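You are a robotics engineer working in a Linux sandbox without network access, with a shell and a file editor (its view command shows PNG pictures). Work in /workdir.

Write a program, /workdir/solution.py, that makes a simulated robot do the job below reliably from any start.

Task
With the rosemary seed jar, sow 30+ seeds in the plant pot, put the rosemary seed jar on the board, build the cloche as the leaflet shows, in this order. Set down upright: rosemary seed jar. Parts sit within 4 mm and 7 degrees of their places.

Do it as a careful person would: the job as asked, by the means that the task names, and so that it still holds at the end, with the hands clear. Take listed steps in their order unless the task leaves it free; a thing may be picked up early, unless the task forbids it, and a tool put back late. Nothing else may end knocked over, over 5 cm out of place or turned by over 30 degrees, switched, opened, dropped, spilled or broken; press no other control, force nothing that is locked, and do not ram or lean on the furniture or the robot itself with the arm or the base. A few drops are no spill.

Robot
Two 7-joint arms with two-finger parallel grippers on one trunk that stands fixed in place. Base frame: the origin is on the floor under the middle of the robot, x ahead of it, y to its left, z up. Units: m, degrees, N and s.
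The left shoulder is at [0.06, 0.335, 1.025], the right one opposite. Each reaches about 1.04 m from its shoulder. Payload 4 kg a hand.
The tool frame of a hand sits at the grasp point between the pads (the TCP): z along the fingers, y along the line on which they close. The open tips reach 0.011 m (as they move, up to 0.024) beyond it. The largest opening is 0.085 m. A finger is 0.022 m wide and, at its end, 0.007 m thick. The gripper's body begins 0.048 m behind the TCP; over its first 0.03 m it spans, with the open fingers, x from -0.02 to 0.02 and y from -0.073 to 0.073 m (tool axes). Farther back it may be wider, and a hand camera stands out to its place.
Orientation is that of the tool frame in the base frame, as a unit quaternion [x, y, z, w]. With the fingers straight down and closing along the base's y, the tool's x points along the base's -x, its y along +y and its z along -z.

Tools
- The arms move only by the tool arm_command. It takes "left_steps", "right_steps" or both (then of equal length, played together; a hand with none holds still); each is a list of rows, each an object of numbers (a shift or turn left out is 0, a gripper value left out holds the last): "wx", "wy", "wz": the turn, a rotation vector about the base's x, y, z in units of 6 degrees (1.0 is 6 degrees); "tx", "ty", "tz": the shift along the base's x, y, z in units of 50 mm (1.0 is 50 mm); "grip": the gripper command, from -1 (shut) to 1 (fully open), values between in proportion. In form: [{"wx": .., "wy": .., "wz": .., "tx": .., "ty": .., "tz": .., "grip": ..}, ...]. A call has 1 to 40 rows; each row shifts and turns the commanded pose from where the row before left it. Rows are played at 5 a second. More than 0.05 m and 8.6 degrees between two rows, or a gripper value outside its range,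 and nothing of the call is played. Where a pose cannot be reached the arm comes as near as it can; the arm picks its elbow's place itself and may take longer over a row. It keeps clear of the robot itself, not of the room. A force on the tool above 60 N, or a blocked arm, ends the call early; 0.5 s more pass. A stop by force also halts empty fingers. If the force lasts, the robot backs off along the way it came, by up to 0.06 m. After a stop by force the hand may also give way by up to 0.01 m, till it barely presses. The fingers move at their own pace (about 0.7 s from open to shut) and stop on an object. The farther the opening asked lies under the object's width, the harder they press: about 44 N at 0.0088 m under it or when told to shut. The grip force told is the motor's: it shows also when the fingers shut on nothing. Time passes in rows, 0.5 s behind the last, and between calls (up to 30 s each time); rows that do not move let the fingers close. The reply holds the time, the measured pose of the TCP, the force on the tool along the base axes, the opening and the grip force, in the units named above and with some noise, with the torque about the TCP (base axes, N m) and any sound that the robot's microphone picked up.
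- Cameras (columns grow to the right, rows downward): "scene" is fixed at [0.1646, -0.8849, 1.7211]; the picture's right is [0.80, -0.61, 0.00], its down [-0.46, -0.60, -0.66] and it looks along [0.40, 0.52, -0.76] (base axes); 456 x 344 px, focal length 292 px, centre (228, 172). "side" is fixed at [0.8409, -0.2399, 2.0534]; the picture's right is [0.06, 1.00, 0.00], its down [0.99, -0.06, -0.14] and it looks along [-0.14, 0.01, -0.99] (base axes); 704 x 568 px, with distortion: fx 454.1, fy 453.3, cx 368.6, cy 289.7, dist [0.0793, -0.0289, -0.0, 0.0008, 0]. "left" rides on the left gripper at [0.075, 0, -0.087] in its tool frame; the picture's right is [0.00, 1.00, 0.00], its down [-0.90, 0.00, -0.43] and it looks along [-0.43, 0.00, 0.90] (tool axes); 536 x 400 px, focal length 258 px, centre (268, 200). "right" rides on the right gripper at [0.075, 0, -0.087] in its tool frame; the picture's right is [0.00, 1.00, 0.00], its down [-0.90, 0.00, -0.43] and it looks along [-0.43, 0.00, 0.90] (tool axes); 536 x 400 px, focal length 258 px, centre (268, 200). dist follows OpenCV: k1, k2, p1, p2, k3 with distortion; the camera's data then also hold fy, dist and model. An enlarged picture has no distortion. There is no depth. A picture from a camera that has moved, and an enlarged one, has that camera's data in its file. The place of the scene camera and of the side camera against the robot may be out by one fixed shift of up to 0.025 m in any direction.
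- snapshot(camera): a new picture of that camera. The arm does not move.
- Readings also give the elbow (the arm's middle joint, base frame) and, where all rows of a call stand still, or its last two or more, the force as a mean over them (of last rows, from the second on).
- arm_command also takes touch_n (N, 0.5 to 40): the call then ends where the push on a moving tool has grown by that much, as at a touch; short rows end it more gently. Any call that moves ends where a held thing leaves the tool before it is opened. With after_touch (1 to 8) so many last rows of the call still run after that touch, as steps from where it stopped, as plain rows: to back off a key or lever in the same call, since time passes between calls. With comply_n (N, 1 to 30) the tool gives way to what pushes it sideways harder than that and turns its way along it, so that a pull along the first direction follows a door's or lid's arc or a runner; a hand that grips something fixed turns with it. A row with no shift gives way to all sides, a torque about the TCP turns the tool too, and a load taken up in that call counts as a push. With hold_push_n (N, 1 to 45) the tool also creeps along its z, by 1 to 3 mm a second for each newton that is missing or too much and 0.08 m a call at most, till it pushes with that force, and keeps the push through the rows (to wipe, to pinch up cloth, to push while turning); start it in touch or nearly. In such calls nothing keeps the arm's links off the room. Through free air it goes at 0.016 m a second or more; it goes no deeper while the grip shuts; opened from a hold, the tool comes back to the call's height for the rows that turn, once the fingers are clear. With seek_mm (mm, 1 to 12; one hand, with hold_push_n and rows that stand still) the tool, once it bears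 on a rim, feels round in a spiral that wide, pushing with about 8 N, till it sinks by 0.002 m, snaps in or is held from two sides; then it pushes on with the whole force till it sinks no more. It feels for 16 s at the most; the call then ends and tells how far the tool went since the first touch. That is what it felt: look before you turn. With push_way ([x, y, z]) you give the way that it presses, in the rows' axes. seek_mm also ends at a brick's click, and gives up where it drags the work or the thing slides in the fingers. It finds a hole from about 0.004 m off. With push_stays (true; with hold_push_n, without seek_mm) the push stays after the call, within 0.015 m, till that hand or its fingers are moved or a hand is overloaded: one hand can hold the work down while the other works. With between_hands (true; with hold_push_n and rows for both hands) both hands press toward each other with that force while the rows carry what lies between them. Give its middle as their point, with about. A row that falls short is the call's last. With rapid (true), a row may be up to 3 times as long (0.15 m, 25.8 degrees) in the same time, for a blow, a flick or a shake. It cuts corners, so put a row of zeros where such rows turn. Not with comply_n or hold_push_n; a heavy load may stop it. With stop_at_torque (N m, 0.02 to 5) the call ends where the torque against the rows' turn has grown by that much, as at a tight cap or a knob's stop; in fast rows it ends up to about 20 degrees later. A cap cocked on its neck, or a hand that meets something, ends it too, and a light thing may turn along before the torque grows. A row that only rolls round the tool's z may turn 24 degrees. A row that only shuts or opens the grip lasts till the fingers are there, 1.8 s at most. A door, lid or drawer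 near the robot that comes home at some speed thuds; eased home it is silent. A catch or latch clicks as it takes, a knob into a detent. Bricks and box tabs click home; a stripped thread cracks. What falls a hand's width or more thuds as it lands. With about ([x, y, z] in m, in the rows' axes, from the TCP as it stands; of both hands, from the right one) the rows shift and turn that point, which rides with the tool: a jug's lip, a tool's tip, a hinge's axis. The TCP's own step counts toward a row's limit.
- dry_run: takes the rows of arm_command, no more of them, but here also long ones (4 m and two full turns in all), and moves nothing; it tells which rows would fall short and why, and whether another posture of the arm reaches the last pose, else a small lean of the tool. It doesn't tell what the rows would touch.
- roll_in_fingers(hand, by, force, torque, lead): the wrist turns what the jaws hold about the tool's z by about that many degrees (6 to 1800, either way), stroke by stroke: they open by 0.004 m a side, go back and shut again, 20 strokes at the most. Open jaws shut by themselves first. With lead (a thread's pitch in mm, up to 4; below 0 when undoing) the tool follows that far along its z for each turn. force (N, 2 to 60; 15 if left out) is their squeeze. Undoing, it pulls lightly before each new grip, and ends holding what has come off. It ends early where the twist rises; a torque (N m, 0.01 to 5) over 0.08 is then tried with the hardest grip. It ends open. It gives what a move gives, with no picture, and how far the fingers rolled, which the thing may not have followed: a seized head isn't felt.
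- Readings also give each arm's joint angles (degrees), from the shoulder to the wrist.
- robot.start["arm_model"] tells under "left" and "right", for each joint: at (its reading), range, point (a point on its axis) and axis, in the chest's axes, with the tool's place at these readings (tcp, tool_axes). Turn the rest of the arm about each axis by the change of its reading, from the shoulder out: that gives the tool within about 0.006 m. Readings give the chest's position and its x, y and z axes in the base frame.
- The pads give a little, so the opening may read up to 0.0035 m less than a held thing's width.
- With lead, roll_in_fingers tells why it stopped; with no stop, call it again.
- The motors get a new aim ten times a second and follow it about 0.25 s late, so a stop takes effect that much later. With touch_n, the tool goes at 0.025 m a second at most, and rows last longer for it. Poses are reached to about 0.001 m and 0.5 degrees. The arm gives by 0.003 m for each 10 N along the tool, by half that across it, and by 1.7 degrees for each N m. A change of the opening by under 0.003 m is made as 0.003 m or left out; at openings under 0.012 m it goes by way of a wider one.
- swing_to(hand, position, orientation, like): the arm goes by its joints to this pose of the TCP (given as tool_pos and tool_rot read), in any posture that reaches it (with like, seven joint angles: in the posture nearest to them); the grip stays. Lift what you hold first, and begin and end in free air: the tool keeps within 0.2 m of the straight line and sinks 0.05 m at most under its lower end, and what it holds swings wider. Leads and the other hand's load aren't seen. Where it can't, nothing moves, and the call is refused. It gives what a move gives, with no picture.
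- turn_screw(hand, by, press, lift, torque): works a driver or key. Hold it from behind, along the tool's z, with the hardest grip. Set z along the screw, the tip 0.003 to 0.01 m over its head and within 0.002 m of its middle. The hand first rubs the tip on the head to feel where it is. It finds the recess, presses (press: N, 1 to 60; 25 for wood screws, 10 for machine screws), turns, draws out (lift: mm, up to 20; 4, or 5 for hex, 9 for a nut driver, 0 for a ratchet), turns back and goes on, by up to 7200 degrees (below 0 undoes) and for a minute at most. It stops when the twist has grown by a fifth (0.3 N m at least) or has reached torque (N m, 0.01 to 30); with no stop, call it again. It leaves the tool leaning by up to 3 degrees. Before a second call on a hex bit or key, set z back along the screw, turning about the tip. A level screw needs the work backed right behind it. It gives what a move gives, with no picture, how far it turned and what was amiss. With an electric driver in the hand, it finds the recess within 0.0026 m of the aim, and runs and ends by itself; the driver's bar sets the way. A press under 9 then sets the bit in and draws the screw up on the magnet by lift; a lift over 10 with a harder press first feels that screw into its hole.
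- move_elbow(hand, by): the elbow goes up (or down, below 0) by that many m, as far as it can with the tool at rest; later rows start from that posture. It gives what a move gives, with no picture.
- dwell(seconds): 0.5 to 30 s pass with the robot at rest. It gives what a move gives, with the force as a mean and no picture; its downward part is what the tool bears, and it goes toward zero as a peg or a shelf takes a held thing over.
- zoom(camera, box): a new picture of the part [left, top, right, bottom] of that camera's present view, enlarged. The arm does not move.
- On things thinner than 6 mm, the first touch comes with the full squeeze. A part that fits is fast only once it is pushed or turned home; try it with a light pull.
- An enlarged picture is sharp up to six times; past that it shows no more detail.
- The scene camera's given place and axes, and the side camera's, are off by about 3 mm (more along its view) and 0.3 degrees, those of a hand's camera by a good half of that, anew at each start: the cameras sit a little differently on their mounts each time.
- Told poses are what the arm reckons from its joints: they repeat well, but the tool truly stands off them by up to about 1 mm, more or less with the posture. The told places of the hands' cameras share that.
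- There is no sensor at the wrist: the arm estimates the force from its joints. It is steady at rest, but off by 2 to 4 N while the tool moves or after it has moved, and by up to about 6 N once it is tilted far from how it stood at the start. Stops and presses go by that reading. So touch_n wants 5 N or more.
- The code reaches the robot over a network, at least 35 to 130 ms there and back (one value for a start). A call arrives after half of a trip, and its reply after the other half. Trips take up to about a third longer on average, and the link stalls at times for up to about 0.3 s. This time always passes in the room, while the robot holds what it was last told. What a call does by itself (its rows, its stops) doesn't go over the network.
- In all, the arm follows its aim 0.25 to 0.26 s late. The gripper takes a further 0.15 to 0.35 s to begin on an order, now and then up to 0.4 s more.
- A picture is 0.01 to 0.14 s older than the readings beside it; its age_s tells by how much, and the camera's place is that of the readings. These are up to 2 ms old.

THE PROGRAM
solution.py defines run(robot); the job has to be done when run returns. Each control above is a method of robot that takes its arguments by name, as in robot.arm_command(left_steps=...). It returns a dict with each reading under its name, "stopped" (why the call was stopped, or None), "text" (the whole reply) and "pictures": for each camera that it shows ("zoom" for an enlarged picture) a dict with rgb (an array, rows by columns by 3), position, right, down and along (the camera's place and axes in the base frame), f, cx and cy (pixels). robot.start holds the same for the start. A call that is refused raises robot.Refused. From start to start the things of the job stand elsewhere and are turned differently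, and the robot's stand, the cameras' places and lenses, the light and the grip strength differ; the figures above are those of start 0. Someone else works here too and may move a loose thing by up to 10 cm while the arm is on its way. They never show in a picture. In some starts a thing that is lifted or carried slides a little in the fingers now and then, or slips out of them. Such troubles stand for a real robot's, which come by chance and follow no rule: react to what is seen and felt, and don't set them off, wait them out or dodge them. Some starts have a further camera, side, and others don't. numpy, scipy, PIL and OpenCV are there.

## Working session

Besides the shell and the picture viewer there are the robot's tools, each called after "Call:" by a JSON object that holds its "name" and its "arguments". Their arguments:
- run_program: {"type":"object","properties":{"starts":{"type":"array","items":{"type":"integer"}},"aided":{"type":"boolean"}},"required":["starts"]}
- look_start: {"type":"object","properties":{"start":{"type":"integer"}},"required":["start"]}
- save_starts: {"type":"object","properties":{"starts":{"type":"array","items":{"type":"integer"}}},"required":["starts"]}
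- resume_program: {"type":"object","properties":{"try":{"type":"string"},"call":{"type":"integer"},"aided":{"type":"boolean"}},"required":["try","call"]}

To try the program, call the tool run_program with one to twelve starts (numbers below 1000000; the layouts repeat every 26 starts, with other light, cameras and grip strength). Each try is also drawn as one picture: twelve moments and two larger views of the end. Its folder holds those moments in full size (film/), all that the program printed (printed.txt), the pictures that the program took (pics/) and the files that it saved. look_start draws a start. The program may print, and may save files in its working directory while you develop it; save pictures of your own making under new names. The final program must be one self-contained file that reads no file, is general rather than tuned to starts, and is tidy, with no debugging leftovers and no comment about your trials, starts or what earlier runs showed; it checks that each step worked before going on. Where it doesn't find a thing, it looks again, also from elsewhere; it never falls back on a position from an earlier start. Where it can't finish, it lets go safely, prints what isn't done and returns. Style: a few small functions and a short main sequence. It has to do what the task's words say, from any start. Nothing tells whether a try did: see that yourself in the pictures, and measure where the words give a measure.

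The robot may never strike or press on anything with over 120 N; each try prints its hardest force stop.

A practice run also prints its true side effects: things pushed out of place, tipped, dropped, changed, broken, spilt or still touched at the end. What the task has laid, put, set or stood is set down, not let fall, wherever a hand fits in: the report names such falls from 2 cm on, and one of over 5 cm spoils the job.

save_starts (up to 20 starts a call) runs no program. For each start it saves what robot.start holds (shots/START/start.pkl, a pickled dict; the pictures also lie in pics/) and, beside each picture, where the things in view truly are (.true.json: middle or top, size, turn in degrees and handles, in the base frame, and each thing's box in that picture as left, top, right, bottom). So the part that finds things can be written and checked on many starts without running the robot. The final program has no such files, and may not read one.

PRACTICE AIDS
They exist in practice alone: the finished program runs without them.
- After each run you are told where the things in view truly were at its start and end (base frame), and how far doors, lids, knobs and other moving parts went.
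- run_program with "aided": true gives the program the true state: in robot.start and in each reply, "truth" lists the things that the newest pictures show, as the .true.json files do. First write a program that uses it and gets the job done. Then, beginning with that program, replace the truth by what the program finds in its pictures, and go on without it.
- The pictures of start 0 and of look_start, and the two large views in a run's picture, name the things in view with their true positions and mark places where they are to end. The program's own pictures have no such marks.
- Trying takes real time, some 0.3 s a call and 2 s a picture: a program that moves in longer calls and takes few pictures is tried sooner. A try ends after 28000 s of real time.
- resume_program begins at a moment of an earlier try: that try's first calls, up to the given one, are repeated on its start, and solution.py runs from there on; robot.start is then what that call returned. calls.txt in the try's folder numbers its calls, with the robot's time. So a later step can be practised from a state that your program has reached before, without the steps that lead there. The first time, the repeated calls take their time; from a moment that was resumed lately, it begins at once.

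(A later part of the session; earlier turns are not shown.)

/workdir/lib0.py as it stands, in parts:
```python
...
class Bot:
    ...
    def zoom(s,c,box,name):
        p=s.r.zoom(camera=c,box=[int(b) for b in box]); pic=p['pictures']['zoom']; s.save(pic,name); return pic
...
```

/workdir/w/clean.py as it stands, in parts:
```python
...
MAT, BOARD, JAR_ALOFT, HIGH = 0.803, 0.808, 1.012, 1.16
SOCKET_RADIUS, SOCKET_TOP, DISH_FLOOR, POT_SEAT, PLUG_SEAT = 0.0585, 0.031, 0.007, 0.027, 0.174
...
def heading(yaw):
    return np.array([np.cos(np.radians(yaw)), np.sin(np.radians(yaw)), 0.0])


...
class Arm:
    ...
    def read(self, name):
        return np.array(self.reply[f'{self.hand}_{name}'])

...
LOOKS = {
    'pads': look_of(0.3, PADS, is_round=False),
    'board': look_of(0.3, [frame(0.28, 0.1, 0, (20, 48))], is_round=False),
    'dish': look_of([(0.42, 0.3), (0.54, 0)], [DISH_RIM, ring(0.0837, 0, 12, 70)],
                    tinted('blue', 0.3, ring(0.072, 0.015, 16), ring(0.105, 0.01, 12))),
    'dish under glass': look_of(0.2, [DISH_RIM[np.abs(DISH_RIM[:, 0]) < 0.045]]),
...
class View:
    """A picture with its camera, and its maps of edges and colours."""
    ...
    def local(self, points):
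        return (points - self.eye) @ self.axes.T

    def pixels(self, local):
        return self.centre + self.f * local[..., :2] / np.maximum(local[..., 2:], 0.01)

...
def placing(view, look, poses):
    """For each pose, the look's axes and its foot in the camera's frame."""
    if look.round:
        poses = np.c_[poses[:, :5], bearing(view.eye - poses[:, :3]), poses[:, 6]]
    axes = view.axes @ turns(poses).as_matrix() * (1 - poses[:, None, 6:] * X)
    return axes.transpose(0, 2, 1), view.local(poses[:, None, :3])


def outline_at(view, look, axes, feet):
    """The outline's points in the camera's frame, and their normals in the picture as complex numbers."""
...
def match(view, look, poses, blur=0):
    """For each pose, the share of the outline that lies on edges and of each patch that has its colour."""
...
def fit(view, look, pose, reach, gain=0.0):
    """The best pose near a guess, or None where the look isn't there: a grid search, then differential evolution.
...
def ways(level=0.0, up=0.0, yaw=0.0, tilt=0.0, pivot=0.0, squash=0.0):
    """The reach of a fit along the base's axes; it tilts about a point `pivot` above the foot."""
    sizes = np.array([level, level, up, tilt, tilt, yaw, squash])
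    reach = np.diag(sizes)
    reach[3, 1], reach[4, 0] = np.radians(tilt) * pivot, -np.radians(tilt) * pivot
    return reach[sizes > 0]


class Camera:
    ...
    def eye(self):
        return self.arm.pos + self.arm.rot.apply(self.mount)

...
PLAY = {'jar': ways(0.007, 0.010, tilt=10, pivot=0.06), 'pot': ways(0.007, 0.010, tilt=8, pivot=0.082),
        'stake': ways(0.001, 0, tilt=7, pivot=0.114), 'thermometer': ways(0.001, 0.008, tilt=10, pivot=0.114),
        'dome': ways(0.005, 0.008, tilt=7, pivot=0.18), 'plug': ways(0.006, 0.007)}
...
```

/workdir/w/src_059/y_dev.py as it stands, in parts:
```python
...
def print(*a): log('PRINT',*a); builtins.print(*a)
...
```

View /workdir/w/o.png

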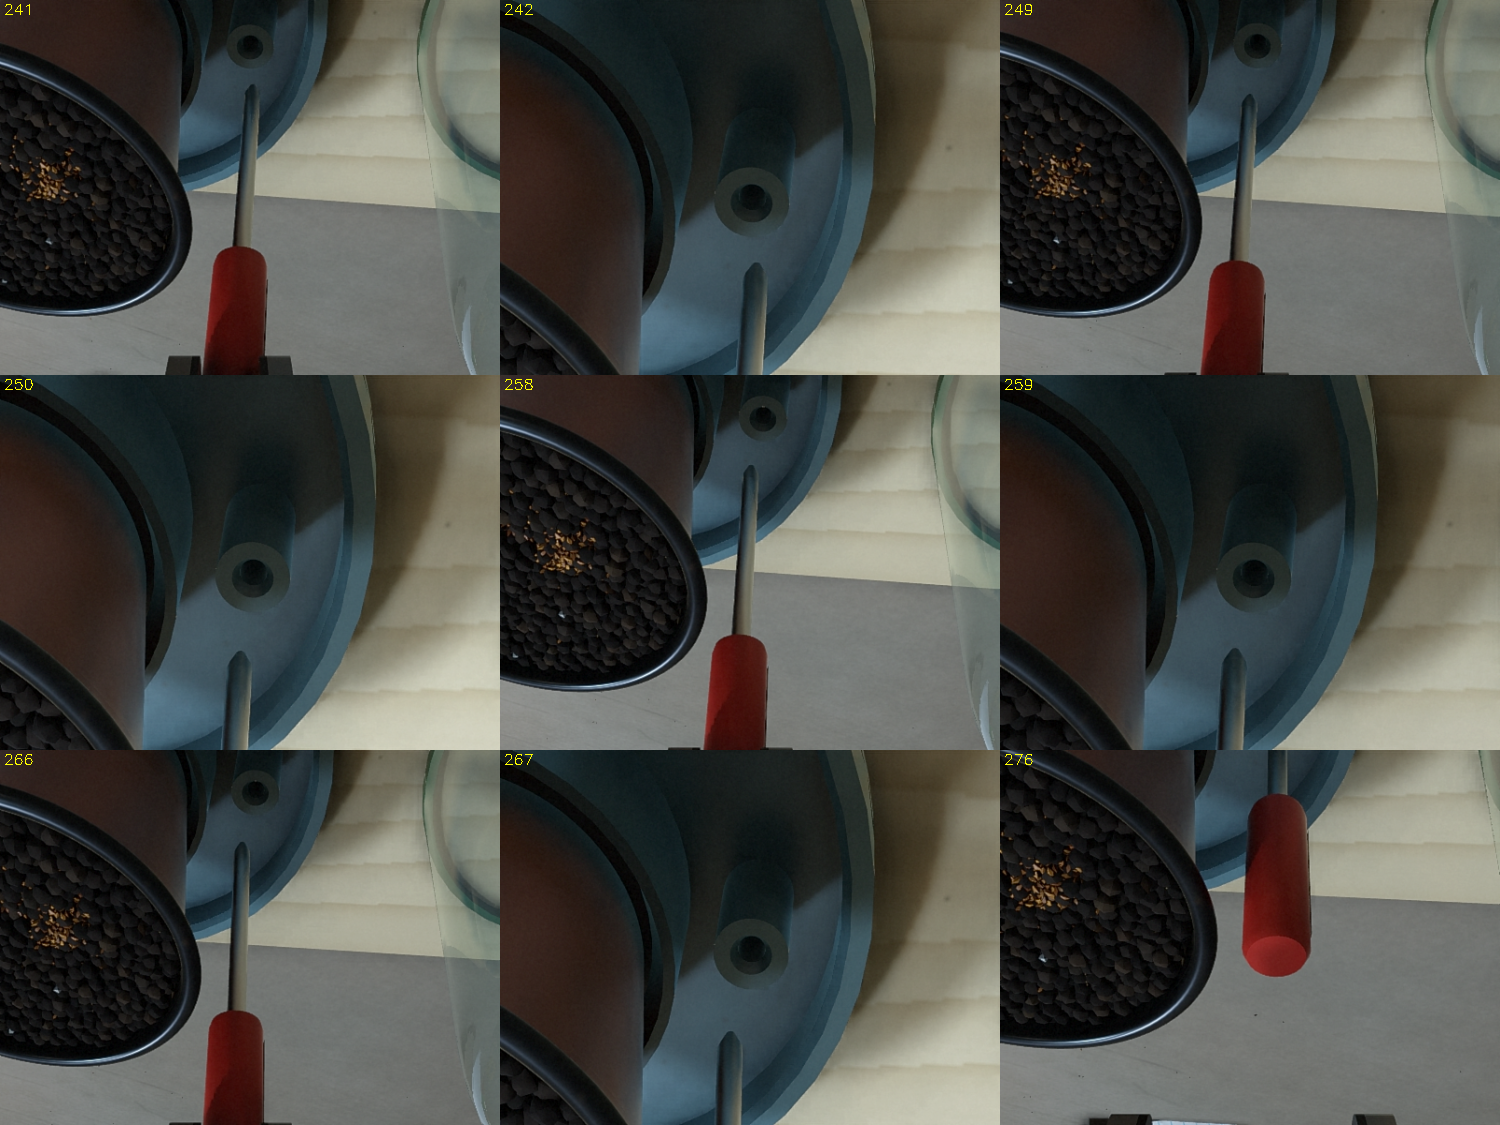

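```bash
cd /workdir; cat > w/u1.py <<'EOF'
import sys,json,os
exec(open('/workdir/w/clean.py').read())
from PIL import Image
def load(d,n,kind='zoom'):
    b=f'/workdir/runs/{d}/pics/{n:03d}_{kind}'; p=json.load(open(b+'.json')); p['rgb']=np.array(Image.open(b+'.png').convert('RGB'))
    return View(p,np.array(p['position']))
def hit(v,px,z):
    r=np.r_[(np.array(px)-v.centre)/v.f,1]@v.axes; return v.eye+r*(z-v.eye[2])/r[2]
def draw(v,look,poses,s=2):
    im=cv2.resize((255*(v.rgb/255)**0.7).astype(np.uint8),None,fx=s,fy=s,interpolation=cv2.INTER_CUBIC)
    for pose,c in zip(poses,[(255,255,0),(255,0,255),(0,255,0)]):
        at=v.pixels(outline_at(v,look,*placing(v,look,pose[None]))[0])[0]
        for x,y in at: cv2.circle(im,(int((x+.5)*s),int((y+.5)*s)),2,c,-1)
    return im
def loose(look): return look._replace(least=np.array([[0.0]]))
EOF
cat > w/u2.py <<'EOF'
exec(open('/workdir/w/u1.py').read())
d='059_start158'; ims=[]
for n in (118,130):
    v=load(d,n); g=hit(v,(268,200),BOARD+0.02); g[2]=BOARD
    for dx in (0,0.002,-0.002):
        p=fit(v,loose(LOOKS['dish']),np.r_[g+dx*Y,0,0,0,0],ways(0.012)); print(n,p[:3].round(4),match(v,LOOKS['dish'],p[None]).round(2))
    ims.append(draw(v,LOOKS['dish'],[p]))
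L=LOOKS['thermometer socket']
for n in (242,250,259,267):
    v=load(d,n); g=hit(v,(268,215),BOARD+SOCKET_TOP)
    p=fit(v,loose(L),np.r_[g,0,0,0,0],ways(0.005)); print(n,g.round(4),p[:3].round(4),match(v,L,p[None]).round(2))
    if n in(242,267): ims.append(draw(v,L,[p]))
cv2.imwrite('/workdir/w/o.png',cv2.resize(np.vstack([np.hstack(ims[:2]),np.hstack(ims[2:])])[...,::-1],None,fx=.7,fy=.7,interpolation=cv2.INTER_AREA))
EOF
python w/u2.py
```

```text
118 [ 0.6638 -0.0867  0.808 ] [[0.44 1.   0.  ]]
118 [ 0.6638 -0.0867  0.808 ] [[0.44 1.   0.  ]]
118 [ 0.6638 -0.0867  0.808 ] [[0.44 1.   0.  ]]
130 [ 0.6633 -0.0865  0.808 ] [[0.46 1.   0.  ]]
130 [ 0.6633 -0.0865  0.808 ] [[0.46 1.   0.  ]]
130 [ 0.6633 -0.0865  0.808 ] [[0.46 1.   0.  ]]
242 [ 0.6635 -0.0268  0.839 ] [ 0.6637 -0.0266  0.839 ] [[0.58]]
250 [ 0.6633 -0.027   0.839 ] [ 0.6635 -0.0266  0.839 ] [[0.58]]
259 [ 0.6632 -0.0273  0.839 ] [ 0.6635 -0.0267  0.839 ] [[0.56]]
267 [ 0.6628 -0.0267  0.839 ] [ 0.6635 -0.0266  0.839 ] [[0.58]]
```

View /workdir/w/o.png

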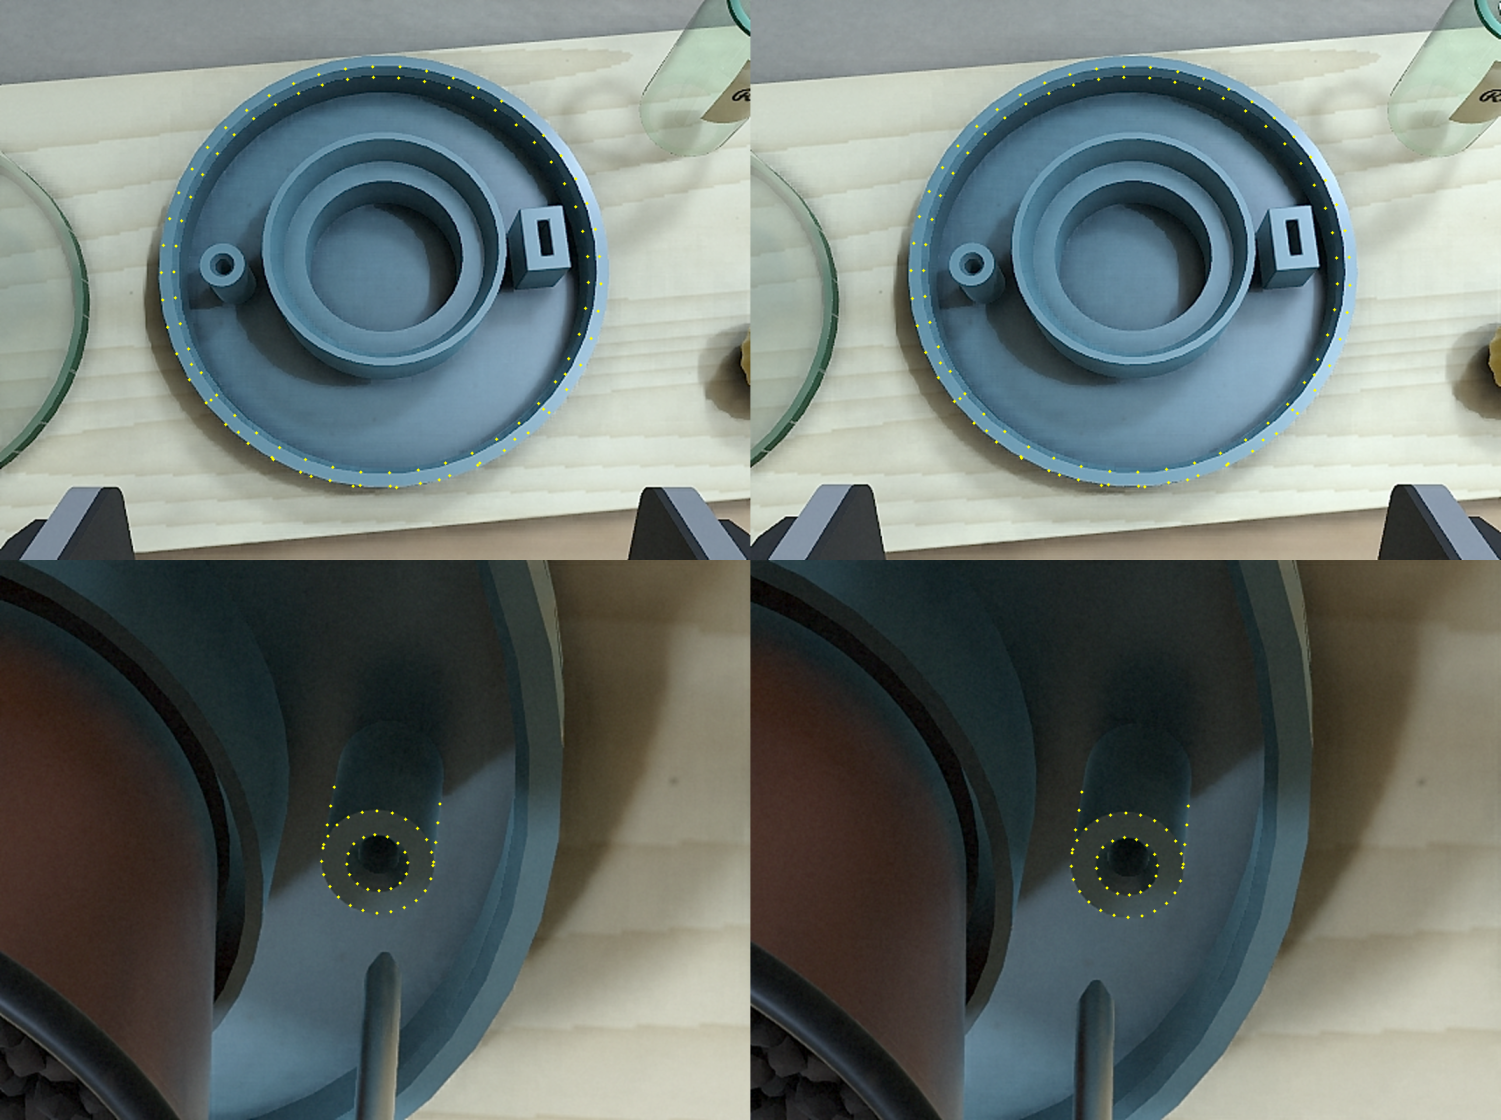

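```bash
cd /workdir; cat > w/u3.py <<'EOF'
exec(open('/workdir/w/u1.py').read())
import glob
from multiprocessing import Pool
def padview(d,hand):
    b=f'{d}/pics/000_{hand}'; p=json.load(open(b+'.json')); p['rgb']=np.array(Image.open(b+'.png').convert('RGB'))
    to_tool=Rot.from_quat([0,1,0,0]).inv()
    return View(p,np.array([0.075,0,-0.087]),to_tool)
def job(a):
    d,hand=a; v=padview(d,hand); L=LOOKS['pads']
    p=fit(v,loose(L),np.zeros(7),ways(0.006,0.008))
    return f"{os.path.basename(d)} {hand:5s} {(p[:3]*1000).round(1)} {match(v,L,p[None])[0,0]:.2f} at0 {match(v,L,np.zeros((1,7)))[0,0]:.2f} grey {v.rgb.mean():.0f}"
if __name__=='__main__':
    ds=sorted(glob.glob('/workdir/runs/05[89]_*'))
    with Pool(2) as P:
        r=P.map(job,[(d,h) for d in ds for h in('left','right')])
    for a,b in zip(r[::2],r[1::2]): print(a,'|',b[13:])
    ims=[]
    for h in('left','right'):
        v=padview('/workdir/runs/059_start158',h); p=fit(v,loose(LOOKS['pads']),np.zeros(7),ways(0.006,0.008))
        ims.append(draw(v,LOOKS['pads'],[p],3)[600:1100])
    cv2.imwrite('/workdir/w/o.png',np.vstack(ims)[...,::-1])
EOF
python w/u3.py
```

```text
058_start131 left  [ 0.7  0.2 -0.8] 0.73 at0 0.50 grey 116 | right [-0.4  0.9  4.4] 0.71 at0 0.05 grey 105
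058_start132 left  [ 2.3 -0.3 -4.8] 0.75 at0 0.07 grey 70 | right [-0.2 -0.6 -0.3] 0.73 at0 0.31 grey 76
058_start133 left  [ 0.8 -0.5 -1.6] 0.63 at0 0.36 grey 96 | right [ 0.5 -1.7 -1. ] 0.79 at0 0.12 grey 102
058_start134 left  [ 0.7  1.2 -3.4] 0.69 at0 0.06 grey 92 | right [ 0.8 -0.1 -0.7] 0.70 at0 0.45 grey 93
058_start135 left  [-1.4  0.9 -0.5] 0.73 at0 0.26 grey 102 | right [-1.4  0.6  1. ] 0.75 at0 0.33 grey 117
058_start136 left  [-0.4 -1.3  0.2] 0.67 at0 0.07 grey 87 | right [ 1.2  0.1 -5.2] 0.70 at0 0.19 grey 82
058_start137 left  [-2.7  0.8  0.4] 0.71 at0 0.11 grey 107 | right [-1.5 -2.  -1.1] 0.78 at0 0.08 grey 117
058_start138 left  [-1.6  0.9  0.1] 0.70 at0 0.24 grey 98 | right [-0.5  0.5 -0.5] 0.77 at0 0.37 grey 121
058_start139 left  [-0.3  2.7  1.1] 0.69 at0 -0.00 grey 100 | right [-1.5  0.1  0.7] 0.74 at0 0.14 grey 107
058_start140 left  [ 2.4  0.1 -2. ] 0.69 at0 0.11 grey 72 | right [ 1.  -0.8 -0.3] 0.68 at0 0.26 grey 85
058_start141 left  [ 2.7 -0.2 -1.5] 0.70 at0 0.12 grey 116 | right [ 1.4  0.2 -2.1] 0.72 at0 0.26 grey 117
058_start142 left  [-1.7 -1.2 -0.3] 0.71 at0 0.24 grey 105 | right [-0.9  1.7  1.7] 0.72 at0 0.10 grey 105
059_start143 left  [-1.1  0.   1.3] 0.76 at0 0.37 grey 136 | right [-0.7  1.2 -1.4] 0.76 at0 0.15 grey 111
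059_start144 left  [-1.8  1.2  2.9] 0.68 at0 0.31 grey 94 | right [0.4 1.1 0.2] 0.69 at0 0.16 grey 88
059_start145 left  [ 0.8 -0.6  0.7] 0.76 at0 0.30 grey 99 | right [-1.  -0.6 -2.1] 0.73 at0 0.24 grey 131
059_start146 left  [-0.4  1.7  0.1] 0.65 at0 0.10 grey 105 | right [ 0.9 -1.6 -2. ] 0.72 at0 0.06 grey 108
059_start147 left  [-1.1  0.3  2.6] 0.74 at0 0.22 grey 85 | right [ 1.7 -0.5 -2.4] 0.76 at0 0.29 grey 87
059_start148 left  [-0.2  0.7  0.4] 0.68 at0 0.28 grey 92 | right [ 1.9  1.4 -0.7] 0.76 at0 0.17 grey 98
059_start149 left  [ 1.9 -1.6 -2.1] 0.68 at0 0.22 grey 89 | right [-0.6 -0.5 -0.3] 0.79 at0 0.41 grey 104
059_start150 left  [ 0.2 -0.7 -0.9] 0.71 at0 0.26 grey 87 | right [-1.1  2.6  1.1] 0.67 at0 0.09 grey 88
059_start151 left  [1.4 3.  1.4] 0.77 at0 -0.02 grey 113 | right [ 1.4  0.1 -2.4] 0.70 at0 0.22 grey 100
059_start154 left  [-1.6  2.1  2. ] 0.70 at0 0.11 grey 66 | right [-0.   0.4 -1.2] 0.75 at0 0.41 grey 75
059_start155 left  [ 0.4 -2.6 -5.1] 0.78 at0 0.06 grey 102 | right [-0.   1.3 -1.8] 0.66 at0 0.06 grey 143
059_start158 left  [ 0.9  1.4 -3.7] 0.65 at0 0.07 grey 87 | right [-2.4 -1.5  1. ] 0.74 at0 0.21 grey 81
```

View /workdir/w/o.png

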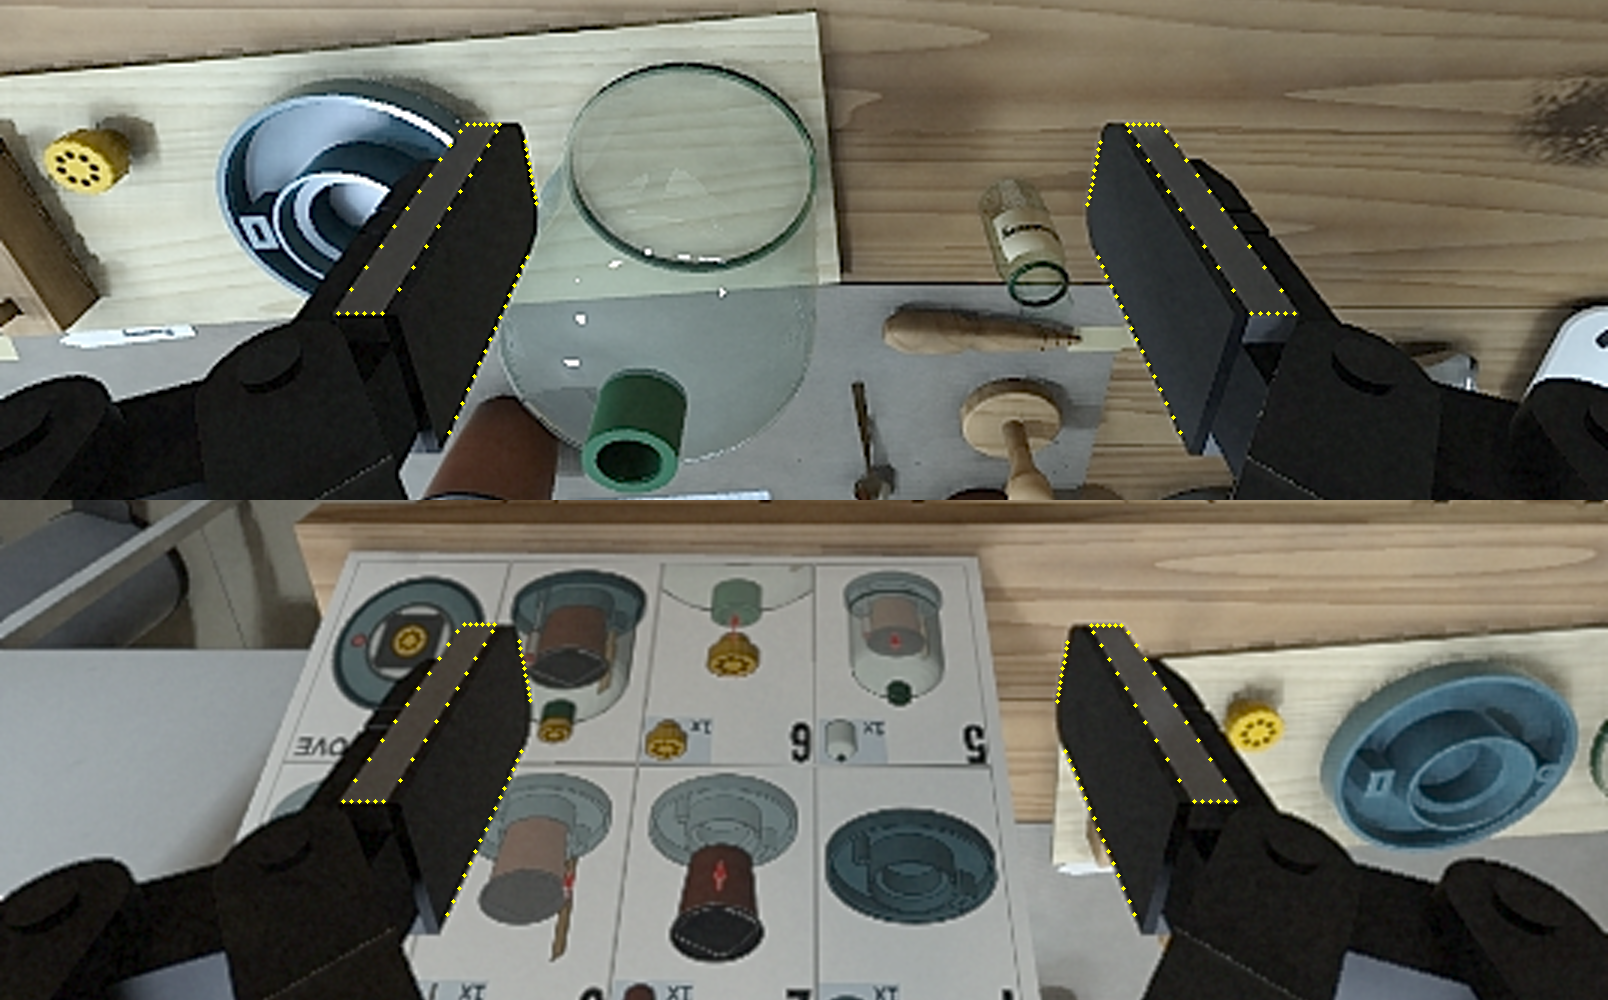

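```bash
cd /workdir; cat >> w/u1.py <<'EOF'
def padview(d,hand):
    b=f'/workdir/runs/{d}/pics/000_{hand}'; p=json.load(open(b+'.json')); p['rgb']=np.array(Image.open(b+'.png').convert('RGB'))
    return View(p,np.array([0.075,0,-0.087]),Rot.from_quat([0,1,0,0]).inv())
_m={}
def mount(d,hand):
    if (d,hand) not in _m:
        v=padview(d,hand); _m[d,hand]=(fit(v,loose(LOOKS['pads']),np.zeros(7),ways(0.006,0.008))[:3],v.axes)
    return _m[d,hand]
def loadc(d,n,hand):
    v=load(d,n); off,ax=mount(d,hand)
    v.tool=Rot.from_matrix(v.axes.T@ax); v.tcp=v.eye-v.tool.apply([0.075,0,-0.087]); v.eye=v.eye-v.tool.apply(off); return v
EOF
cat > w/u2.py <<'EOF'
exec(open('/workdir/w/u1.py').read())
d='059_start158'; ims=[]
for n in (118,130):
  for h in('left','right'):
    v=loadc(d,n,h); g=hit(v,(268,200),BOARD+0.02); g[2]=BOARD
    p=fit(v,loose(LOOKS['dish']),np.r_[g,0,0,0,0],ways(0.012)); print(n,h,p[:3].round(4),match(v,LOOKS['dish'],p[None]).round(2))
    p=fit(v,loose(LOOKS['dish']),np.r_[g,0,0,0,0],ways(0.012,0.012)); print('   free z',p[:3].round(4),match(v,LOOKS['dish'],p[None]).round(2))
    if h=='left': ims.append(draw(v,LOOKS['dish'],[p]))
EOF
python w/u2.py; grep -n "start158\|start 158" -r w/*.txt | head
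```

```text
118 left [ 0.6625 -0.0764  0.808 ] [[0.39 1.   0.  ]]
   free z [ 0.665  -0.0864  0.8114] [[0.71 0.84 0.  ]]
118 right [ 0.6618 -0.0808  0.808 ] [[0.45 1.   0.04]]
   free z [ 0.665  -0.0893  0.8172] [[0.71 0.84 0.  ]]
130 left [ 0.6614 -0.0761  0.808 ] [[0.4 1.  0. ]]
   free z [ 0.6647 -0.0859  0.8112] [[0.73 0.89 0.  ]]
130 right [ 0.6616 -0.0802  0.808 ] [[0.45 1.   0.02]]
   free z [ 0.6646 -0.0888  0.817 ] [[0.73 0.89 0.  ]]
```

```bash
cd /workdir; cat > w/u4.py <<'EOF'
exec(open('/workdir/w/u1.py').read())
import glob
from multiprocessing import Pool
def which(d,n):
    s=[]
    for h in('left','right'):
        v=load(d,n); off,ax=mount(d,h); v.axes=ax; v.eye=np.array([0.075,0,-0.087])-off
        s.append(match(v,LOOKS['pads'],np.zeros((1,7)),1)[0,0])
    return ('left','right')[np.argmax(s)],s
def job(d):
    out=[]
    for f in sorted(glob.glob(f'/workdir/runs/{d}/pics/*zoom.json')):
        p=json.load(open(f)); n=int(os.path.basename(f)[:3])
        if abs(p['position'][2]-1.0824)<0.003 and abs(p['along'][0]-0.18)<0.01 and abs(p['along'][1])<0.02:
            h,s=which(d,n); v=loadc(d,n,h); g=hit(v,(268,200),BOARD+0.02); g[2]=BOARD; L=LOOKS['dish']
            a=fit(v,loose(L),np.r_[g,0,0,0,0],ways(0.012)); b=fit(v,loose(L),np.r_[g,0,0,0,0],ways(0.012,0.008))
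            off,ax=mount(d,h)
            out.append(f"{d} {n} {h:5s} {np.round(s,2)} pad along {1000*off@ax[2]:5.1f} | fixed {match(v,L,a[None])[0,0]:.2f} free {match(v,L,b[None])[0,0]:.2f} dz {1000*(b[2]-BOARD):5.1f} dxy {(1000*(a-b)[:2]).round(1)}")
    return '\n'.join(out)
if __name__=='__main__':
    with Pool(2) as P: print('\n'.join(P.map(job,[os.path.basename(d) for d in sorted(glob.glob('/workdir/runs/05[89]_*'))])))
EOF
python w/u4.py
```

```text
058_start131 103 left  [0.35 0.07] pad along  -1.0 | fixed 0.46 free 0.76 dz   1.9 dxy [0.1 0.2]
058_start132 105 left  [0.31 0.04] pad along  -5.3 | fixed 0.39 free 0.75 dz   3.1 dxy [-3.1  8.3]
058_start133 107 right [0.08 0.34] pad along  -1.1 | fixed 0.74 free 0.79 dz   0.6 dxy [ 0.2 -0. ]
058_start134 107 left  [0.32 0.06] pad along  -3.3 | fixed 0.64 free 0.74 dz   0.9 dxy [0.3 0. ]
058_start135 103 left  [0.31 0.19] pad along   0.2 | fixed 0.75 free 0.79 dz  -0.5 dxy [-0.1 -0.1]
058_start136 106 left  [0.33 0.06] pad along   0.3 | fixed 0.40 free 0.76 dz   1.9 dxy [-3.5  8.6]
058_start137 100 left  [0.3  0.05] pad along   1.5 | fixed 0.76 free 0.78 dz   0.4 dxy [ 0.1 -0. ]
058_start138 105 left  [0.29 0.18] pad along   0.8 | fixed 0.76 free 0.77 dz   0.2 dxy [ 0. -0.]
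058_start139 101 left  [ 0.36 -0.03] pad along   1.1 | fixed 0.76 free 0.79 dz   0.4 dxy [0.1 0. ]
058_start140 105 left  [0.37 0.11] pad along  -2.9 | fixed 0.66 free 0.77 dz   0.9 dxy [0.2 0. ]
058_start141 104 left  [0.36 0.16] pad along  -2.5 | fixed 0.66 free 0.78 dz  -1.2 dxy [-0.3  0. ]
058_start142 123 left  [0.23 0.03] pad along   0.4 | fixed 0.71 free 0.77 dz   0.8 dxy [0.2 0. ]
059_start143 104 left  [0.36 0.06] pad along   1.7 | fixed 0.79 free 0.79 dz   0.0 dxy [ 0. -0.]
059_start144 101 left  [0.25 0.05] pad along   3.4 | fixed 0.58 free 0.77 dz   1.3 dxy [0.1 0. ]
059_start145 106 left  [0.35 0.03] pad along   0.3 | fixed 0.51 free 0.77 dz   1.6 dxy [ 0.1 -0. ]
059_start146 104 left  [0.32 0.02] pad along   0.3 | fixed 0.65 free 0.75 dz   0.9 dxy [ 0.2 -0.1]
059_start147 104 left  [0.33 0.01] pad along   2.8 | fixed 0.80 free 0.80 dz  -0.1 dxy [-0. -0.]
059_start148 99 left  [0.32 0.07] pad along   0.4 | fixed 0.77 free 0.77 dz   0.2 dxy [0. 0.]
059_start149 104 left  [0.32 0.  ] pad along  -2.7 | fixed 0.63 free 0.76 dz   0.9 dxy [0.2 0.1]
059_start150 106 right [0.02 0.32] pad along   1.5 | fixed 0.77 free 0.77 dz   0.2 dxy [ 0. -0.]
059_start151 104 left  [0.34 0.06] pad along   0.7 | fixed 0.76 free 0.79 dz  -0.6 dxy [-0.2 -0. ]
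059_start154 108 left  [0.33 0.13] pad along   2.5 | fixed 0.68 free 0.76 dz   0.9 dxy [0.2 0. ]
059_start155 109 left  [0.28 0.01] pad along  -4.7 | fixed 0.77 free 0.79 dz   0.3 dxy [0. 0.]
059_start158 118 left  [0.26 0.07] pad along  -3.7 | fixed 0.39 free 0.71 dz   3.4 dxy [-2.4  9.9]
059_start158 130 left  [0.27 0.08] pad along  -3.7 | fixed 0.40 free 0.73 dz   3.2 dxy [-3.3  9.8]
```

```bash
cd /workdir; for d in runs/058_*; do echo "$(basename $d): $(tr '\n' '|' < $d/printed.txt | sed 's/Done.*/Done/')"; done; cat src/y_dev.py; grep -n "ways(" src/*.py | cut -c1-170
```

```text
058_start131: Setback: the plug is not where it was.|Done
058_start132: Done
058_start133: Setback: the stake has slipped.|Done
058_start134: Setback: the thermometer has slipped.|Done
058_start135: Done
058_start136: Done
058_start137: Done
058_start138: Done
058_start139: Setback: the dome is not where it was.|Done
058_start140: Done
058_start141: Done
058_start142: Done


# ======================= development hooks
import pickle, time, builtins, traceback
NAMES={'rosemary seed jar':'jar','plant pot':'pot','cloche dish':'dish','plant stake':'stake','stem thermometer':'thermometer','clear dome':'dome','vent plug':'plug','stake holder':'holder','cloche leaflet':'leaflet','cloche board':'board'}
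D=dict(n=0,T={},last={},t=0,pic=None,score=0,calls=0,bench=None,rel=None)
def log(*a):
    with open('log.txt','a') as f: builtins.print(f"{D['t']:5.0f} c{D['calls']}",*a,file=f)
def print(*a): log('PRINT',*a); builtins.print(*a)
def mm(v): return '['+' '.join('%.1f'%(1000*x) for x in v)+']'
class Spy:
    def __init__(s,r): s.r=r; s.start=r.start; s.Refused=r.Refused
    def __getattr__(s,k):
        def call(**a):
            D['calls']+=1
            try: r=getattr(s.r,k)(**a)
            except s.r.Refused as e: log('REFUSED',k,e); raise
            D['t']=r.get('t',D['t'])
            if k=='zoom':
                D['pic']=r['pictures']['zoom']; D['T']={NAMES[t['name']]:t for t in r.get('truth') or [] if t['name'] in NAMES and 'centre' in t}
                held=[a.load.name for a in D['bench'].arms if a.load] if D['bench'] else []
                for t in r.get('truth') or []:
                    if 'centre' not in t: continue
                    n=NAMES.get(t['name'],t['name']); o=D['last'].get(n)
                    if n not in held and o and np.linalg.norm(np.subtract(t['centre'],o['centre']))>0.0025: log('MOVED',n,mm(np.subtract(t['centre'],o['centre'])),'yaw',t['yaw']-o['yaw'],'tilt',t['tilt'])
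                    D['last'][n]=None if n in held else t
            elif r['stopped'] or 'out of reach' in r['text'] or any(w in r['text'] for w in ('sound','heard','thud','click')):
                h='left' if 'left_steps' in a or a.get('hand')=='left' else 'right'
                extra=[l[:90] for l in r['text'].split('\n') if not l.startswith(('head pan','t:','left_','right_','chest','left joints','right joints','truth','stopped'))]
                log('stop:',str(r['stopped'])[:60],'F',r[h+'_wrist_force'],'w',r[h+'_width'],extra)
            return r
        return call
_fit=fit
def fit(view,look,pose,reach,gain=0.0):
    p=_fit(view,look._replace(least=np.array([[-9.0]])),pose,reach,gain); s=match(view,look,p[None])[0]
    D['fit']=(p,s@look.weights,s,pose); return p if (np.r_[s[:2],-np.diff(s[2:4])][:look.least.shape[1]]>=look.least).all(1).any() else None
def truth_for(name,pose):
    T=D['T']; ax=turns(pose).apply(Z); base=name.replace('held ','').replace(' under glass','').replace(' from near','').replace(' from afar','')
    if name.endswith('socket') and 'dish' in T:
        d=T['dish']; return pose[:3]-np.r_[d['centre'][:2],d['foot_top_z'][0]+SOCKET_TOP]-SOCKET_RADIUS*heading(d['yaw'])*(1 if name[0]=='t' else -1),d
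    if name=='sockets': base='dish'
    if name=='board' and 'board' not in T: base='dish'
    if base not in T: return None,None
    t=T[base]; h=(t['foot_top_z'][1]-t['foot_top_z'][0])/2
    return np.r_[(pose[:3]+h*ax-t['centre'])[:2],pose[2]-t['foot_top_z'][name=='board' and base=='board']],t
_measure=Camera.measure
def measure(self,name,foot,reach,yaw=0.0,axis=Z,squash=0.0,gain=0.0):
    D['fit']=None; r=_measure(self,name,foot,reach,yaw,axis,squash,gain); arm=self.arm
    if D['fit'] is None: log('  see',name,'out of view'); return r
    p,s,o,guess=D['fit']; e,t=truth_for(name,p); D['n']+=1; tag='%03d_%s'%(D['n'],name.replace(' ','-'))
    held=bool(arm.load and arm.load.name==name.replace('held ',''))
    cv2.imwrite(tag+'.png',D['pic']['rgb'][:,:,::-1])
    pickle.dump(dict({k:v for k,v in D['pic'].items() if k!='rgb'},name=name,eye=self.eye,guess=guess,reach=reach,pose=p,score=s,outline=o[0],shares=o,truth=D['T'],err=e,held=held,tcp=arm.pos,quat=arm.rot.as_quat(),ok=r is not None,ctx=D.get('ctx'),load=arm.load and arm.load.name),open(tag+'.pkl','wb'))
    x=''
    if e is not None:
        x='err '+mm(e)
        if not LOOKS[name].round and 'pot' not in name: x+=' dyaw %.1f'%((p[5]-t['yaw']+90)%180-90)
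        if name=='pot' and p[6]: x+=' squash %.3f'%p[6]
        if name=='thermometer': x+=' tilt %.1f/%s'%(np.hypot(*p[3:5]),t['tilt'])
        if held: x+=' tilt %.1f/%s'%(np.hypot(*p[3:5]),t['tilt'])
    log('  see' if r is not None else '  NOT',tag,' '.join('%.2f'%x for x in o[:2]),'d',mm(p[:3]-guess[:3]),x,'w %.1f f %.1f'%(1000*arm.read('width'),arm.read('finger_force')) if held else '')
    return r
Camera.measure=measure
_whole=Camera.whole
def whole(self):
    v=_whole(self); D['n']+=1; tag='%03d_whole'%D['n']; cv2.imwrite(tag+'.png',v.rgb[:,:,::-1].astype(np.uint8))
    pickle.dump(dict(name='whole',eye=v.eye,f=v.f,cx=v.centre[0]+0.5,cy=v.centre[1]+0.5,right=v.axes[0],down=v.axes[1],along=v.axes[2],truth=D['T']),open(tag+'.pkl','wb')); return v
Camera.whole=whole
def traced(f,show=None):
    def g(*a,**k):
        old=D.get('ctx'); D['ctx']=f.__name__
        try: r=f(*a,**k)
        finally: D['ctx']=old
        if show: log(f.__name__,show(r,*a))
        return r
    return g
_send=Arm.send
def send(self,rows,**o):
    a=self.aim; r=_send(self,rows,**o)
    if not r and self.aim is not a: log('REBASE',mm(self.pos-a[0]),'%.1f'%np.degrees((self.rot*a[1].inv()).magnitude()),np.degrees(self.joints).round().tolist())
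    return r
Arm.send=send
def desc(r):
    e=r.as_euler('ZYZ',degrees=True); return f'y{e[0]:.0f} l{180-e[1]:.0f}'
_best=best_way
def best_way(arm,legs,swing):
    r=_best(arm,legs,swing); D.setdefault('costs',[]).append(arm.hand[0]+'%.0f'%r[0]); return r
begin=traced(begin,lambda r,*a:(r[0].hand,desc(r[1][0][1]),D.pop('costs')))
bring_over=traced(bring_over,lambda r,b,arm,*a:(desc(arm.rot),D.pop('costs')))
lower=traced(lower,lambda r,arm,h,*a:(r,'foot %.4f aim %.4f'%(arm.foot[2],h),arm.read('wrist_force').tolist()))
count_seeds=traced(count_seeds,lambda r,*a:'%.0f'%r)
sits=traced(sits,lambda r,b,arm,n:(n,bool(r)))
search,close_in,inspect=traced(search),traced(close_in),traced(inspect)
watch=traced(watch)
_Bench=Bench
def Bench(robot):
    D['bench']=_Bench(robot); return D['bench']
_run=run
def run(robot):
    try: _run(Spy(robot))
    except Exception: print('EXC',traceback.format_exc()[-900:])
    L=D['last']
    if L.get('dish'):
        d=L['dish']; c=np.array(d['centre'])
        for n,u in(('pot',0),('stake',-1),('thermometer',1),('dome',0),('plug',0)):
            if L.get(n): log('END',n,mm((L[n]['centre']-c-u*SOCKET_RADIUS*heading(d['yaw']))[:2]),'z %.0f'%(1000*(L[n]['foot_top_z'][0]-d['foot_top_z'][0]-SEATS[n][1]-DISH_FLOOR*(n=='plug'))),'tilt',L[n]['tilt'])
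src/c_eyes.py:252:def ways(level=0.0, up=0.0, yaw=0.0, tilt=0.0, pivot=0.0, squash=0.0):
src/c_eyes.py:267:        pads = fit(View(self.first, told, self.to_tool), LOOKS['pads'], np.zeros(7), ways(0.006, 0.008))
src/e_steps.py:22:    pose = arm.camera.measure(look or name, guess, ways(level, up * near, yaw, tilt, ROD_LENGTH, squash),
src/e_steps.py:69:    pose = arm.camera.measure('sockets', seen, ways(0.004, 0, 180))
src/e_steps.py:133:PLAY = {'jar': ways(0.007, 0.010, tilt=10, pivot=0.06), 'pot': ways(0.007, 0.010, tilt=8, pivot=0.082),
src/e_steps.py:134:        'stake': ways(0.001, 0, tilt=7, pivot=0.114), 'thermometer': ways(0.001, 0.008, tilt=10, pivot=0.114),
src/e_steps.py:135:        'dome': ways(0.005, 0.008, tilt=7, pivot=0.18), 'plug': ways(0.006, 0.007)}
src/e_steps.py:254:        seen = arm.camera.measure(hole, mouth, ways(0.005, 0, 3 * (name == 'stake')), yaw)
src/e_steps.py:333:    seen = bench.other(arm).camera.measure(name, bench.at[name], ways(0.11))
```

```bash
cd /workdir; cat > w/u5.py <<'EOF'
exec(open('/workdir/w/u4.py').read().split("def job")[0])
def job(d):
    out=[]; L=LOOKS['dish']; P=[]
    for f in sorted(glob.glob(f'/workdir/runs/{d}/pics/*zoom.json')):
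        P.append((int(os.path.basename(f)[:3]),json.load(open(f))))
    n=[n for n,p in P if abs(p['position'][2]-1.0824)<0.003 and abs(p['along'][0]-0.18)<0.01 and abs(p['along'][1])<0.02][0]
    h,s=which(d,n); v=loadc(d,n,h); g=hit(v,(268,200),BOARD+0.02); g[2]=BOARD
    b=fit(v,loose(L),np.r_[g,0,0,0,0],ways(0.012,0.008)); near=v.local(b[:3]+0.022*Z)[2]
    txt=f'{d} {h} near {near:.3f} dz {1000*(b[2]-BOARD):5.1f} eps {100*(b[2]-BOARD)/(near-0.1):5.2f}%'
    m=P[4][0]
    for hh in('left','right'):
        v=loadc(d,m,hh); ray=(b[:3]-v.eye); ray/=abs(ray[2])
        R=np.vstack([ways(0.008),np.r_[0.02*ray,0,0,0,0]])
        c=fit(v,loose(L),np.r_[b[:2],BOARD,0,0,0,0],R); far=v.local(c[:3]+0.022*Z)[2]; dd=v.local(c[:3]-(c[2]-BOARD)*ray/ray[2]+0.022*Z)[2]-far
        txt+=f' | {hh} far {far:.3f} s {match(v,L,c[None])[0,0]:.2f} ddepth {1000*dd:5.1f} eps {100*dd/(far-0.1):5.2f}%'
    return txt
if __name__=='__main__':
    with Pool(2) as P: print('\n'.join(P.map(job,[os.path.basename(d) for d in sorted(glob.glob('/workdir/runs/05[89]_*'))])))
EOF
python w/u5.py
```

```text
058_start131 left near 0.262 dz   1.9 eps  1.17% | left far 0.590 s 0.76 ddepth   3.5 eps  0.71% | right far 0.590 s 0.76 ddepth   8.5 eps  1.74%
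058_start132 left near 0.256 dz   3.1 eps  1.98% | left far 0.583 s 0.74 ddepth   4.4 eps  0.91% | right far 0.583 s 0.74 ddepth   9.7 eps  2.02%
058_start133 right near 0.262 dz   0.6 eps  0.35% | left far 0.581 s 0.80 ddepth   0.9 eps  0.18% | right far 0.581 s 0.80 ddepth   1.6 eps  0.32%
058_start134 left near 0.261 dz   0.9 eps  0.59% | left far 0.580 s 0.78 ddepth   1.6 eps  0.34% | right far 0.580 s 0.78 ddepth   3.7 eps  0.78%
058_start135 left near 0.266 dz  -0.5 eps -0.33% | left far 0.591 s 0.80 ddepth  -0.7 eps -0.15% | right far 0.591 s 0.80 ddepth   0.5 eps  0.10%
058_start136 left near 0.263 dz   1.9 eps  1.16% | left far 0.581 s 0.78 ddepth   3.3 eps  0.68% | right far 0.581 s 0.78 ddepth  -2.2 eps -0.45%
058_start137 left near 0.266 dz   0.4 eps  0.22% | left far 0.572 s 0.83 ddepth   2.3 eps  0.49% | right far 0.572 s 0.83 ddepth   0.4 eps  0.08%
058_start138 left near 0.264 dz   0.2 eps  0.15% | left far 0.585 s 0.78 ddepth   0.5 eps  0.11% | right far 0.585 s 0.78 ddepth  -0.7 eps -0.14%
058_start139 left near 0.266 dz   0.4 eps  0.24% | left far 0.586 s 0.80 ddepth  -0.6 eps -0.12% | right far 0.586 s 0.80 ddepth  -0.1 eps -0.03%
058_start140 left near 0.261 dz   0.9 eps  0.58% | left far 0.585 s 0.77 ddepth  -1.9 eps -0.39% | right far 0.585 s 0.77 ddepth   0.5 eps  0.10%
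058_start141 left near 0.264 dz  -1.2 eps -0.71% | left far 0.572 s 0.81 ddepth   0.8 eps  0.17% | right far 0.572 s 0.81 ddepth   1.1 eps  0.23%
058_start142 left near 0.265 dz   0.8 eps  0.47% | left far 0.574 s 0.79 ddepth   0.3 eps  0.07% | right far 0.574 s 0.79 ddepth   1.5 eps  0.32%
059_start143 left near 0.267 dz   0.0 eps  0.01% | left far 0.595 s 0.80 ddepth   0.6 eps  0.12% | right far 0.595 s 0.80 ddepth  -2.0 eps -0.40%
059_start144 left near 0.267 dz   1.3 eps  0.80% | left far 0.595 s 0.77 ddepth   2.9 eps  0.58% | right far 0.595 s 0.77 ddepth  -0.8 eps -0.16%
059_start145 left near 0.264 dz   1.6 eps  0.95% | left far 0.573 s 0.80 ddepth   3.2 eps  0.68% | right far 0.573 s 0.80 ddepth   1.9 eps  0.41%
059_start146 left near 0.265 dz   0.9 eps  0.52% | left far 0.581 s 0.77 ddepth   2.2 eps  0.45% | right far 0.581 s 0.77 ddepth  -0.4 eps -0.07%
059_start147 left near 0.267 dz  -0.1 eps -0.08% | left far 0.576 s 0.81 ddepth   1.0 eps  0.21% | right far 0.576 s 0.81 ddepth  -4.7 eps -0.98%
059_start148 left near 0.264 dz   0.2 eps  0.15% | left far 0.588 s 0.77 ddepth   3.8 eps  0.78% | right far 0.588 s 0.77 ddepth   1.7 eps  0.35%
059_start149 left near 0.262 dz   0.9 eps  0.57% | left far 0.584 s 0.79 ddepth  -2.4 eps -0.49% | right far 0.584 s 0.79 ddepth   0.6 eps  0.13%
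059_start150 right near 0.266 dz   0.2 eps  0.10% | left far 0.591 s 0.78 ddepth   0.6 eps  0.12% | right far 0.591 s 0.78 ddepth   3.1 eps  0.63%
059_start151 left near 0.265 dz  -0.6 eps -0.35% | left far 0.584 s 0.80 ddepth   0.4 eps  0.08% | right far 0.584 s 0.80 ddepth  -2.8 eps -0.58%
059_start154 left near 0.266 dz   0.9 eps  0.55% | left far 0.584 s 0.79 ddepth   1.4 eps  0.29% | right far 0.584 s 0.79 ddepth  -2.2 eps -0.45%
059_start155 left near 0.259 dz   0.3 eps  0.20% | left far 0.587 s 0.77 ddepth  -1.5 eps -0.32% | right far 0.587 s 0.77 ddepth   1.4 eps  0.29%
059_start158 left near 0.258 dz   3.4 eps  2.18% | left far 0.590 s 0.76 ddepth  -3.1 eps -0.64% | right far 0.590 s 0.76 ddepth   2.9 eps  0.60%
```

```bash
cd /workdir; cat > w/u6.py <<'EOF'
exec(open('/workdir/w/u1.py').read())
d='059_start158'; ims=[]; L=LOOKS['held thermometer']
for h in('left','right'):
  for n in (241,249,258,266):
    v=loadc(d,n,h); pad=v.tcp+v.tool.apply(0.0115*Z); ax=Z+0.04*heading(95); ax/=np.linalg.norm(ax)
    g=np.r_[pad-0.114*ax,Rot.align_vectors([ax],[Z])[0].as_rotvec(degrees=True)[:2],0,0]
    p=fit(v,loose(L),g,PLAY['thermometer']); p2=fit(v,loose(L),g,ways(0.004,0.008,tilt=10,pivot=0.114))
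    vs=loadc(d,n+1,h); s=fit(vs,loose(LOOKS['thermometer socket']),np.r_[hit(vs,(268,215),BOARD+SOCKET_TOP),0,0,0,0],ways(0.005))
    print(h,n,'tcp',v.tcp.round(4),'e',v.tool.as_euler('ZYZ',degrees=True).round(1),'g-s',(1000*(g-s)[:3]).round(1),'p-s',(1000*(p-s)[:3]).round(1),p[3:5].round(1),match(v,L,np.array([g,p,p2]))[:,0].round(2),'p2-s',(1000*(p2-s)[:3]).round(1))
    if h=='left': ims.append(draw(v,L,[p])[:,380:700])
cv2.imwrite('/workdir/w/o.png',np.hstack(ims)[...,::-1])
EOF
python w/u6.py
```

```text
left 241 tcp [ 0.6521 -0.0181  0.9851] e [ -4.3 149.9 -10.9] g-s [-6.6  4.9 22.2] p-s [-2.6  2.5 23.4] [-3.5 -2.1] [0.07 0.38 0.55] p2-s [-0.8  2.5 20.9]
left 249 tcp [ 0.6529 -0.0207  0.9904] e [ -4.3 149.9 -10.9] g-s [-5.6  2.3 27.6] p-s [-1.9 -0.3 28.7] [-3.4 -2. ] [0.07 0.4  0.57] p2-s [-0.2 -0.2 26.3]
left 258 tcp [ 0.6525 -0.0211  0.9903] e [ -4.4 149.4 -11. ] g-s [-5.9  2.  27.5] p-s [-3.1 -1.6 29.1] [-4.  -1.6] [0.03 0.41 0.59] p2-s [-1.1 -1.6 26.3]
left 266 tcp [ 0.6532 -0.0203  0.99  ] e [ -3.3 149.1  -9.6] g-s [-5.2  2.8 27.2] p-s [-1.4 -2.2 28.4] [-5.  -2.1] [0.04 0.42 0.58] p2-s [ 0.2 -2.1 26.1]
right 241 tcp [ 0.6521 -0.0181  0.9851] e [ -4.3 149.9 -11. ] g-s [-2.4  2.3 22.2] p-s [-1.2  2.6 21.6] [-2.2 -0.6] [0.36 0.59 0.63] p2-s [ 0.3  2.6 19.5]
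right 249 tcp [ 0.6529 -0.0208  0.9904] e [ -4.4 149.9 -10.9] g-s [-1.4 -0.4 27.6] p-s [-0.5 -0.3 26.9] [-2.3 -0.4] [0.48 0.61 0.64] p2-s [ 0.7 -0.3 25.3]
right 258 tcp [ 0.6525 -0.0211  0.9903] e [ -4.5 149.4 -11. ] g-s [-1.7 -0.7 27.4] p-s [-1.4 -1.6 27. ] [-2.8 -0.1] [0.19 0.63 0.66] p2-s [-0.1 -1.6 25.3]
right 266 tcp [ 0.6532 -0.0203  0.99  ] e [ -3.3 149.1  -9.6] g-s [-1.   0.2 27.2] p-s [-0.1 -2.1 26.8] [-3.6 -0.4] [0.14 0.61 0.67] p2-s [ 1.5 -2.2 24.5]
```

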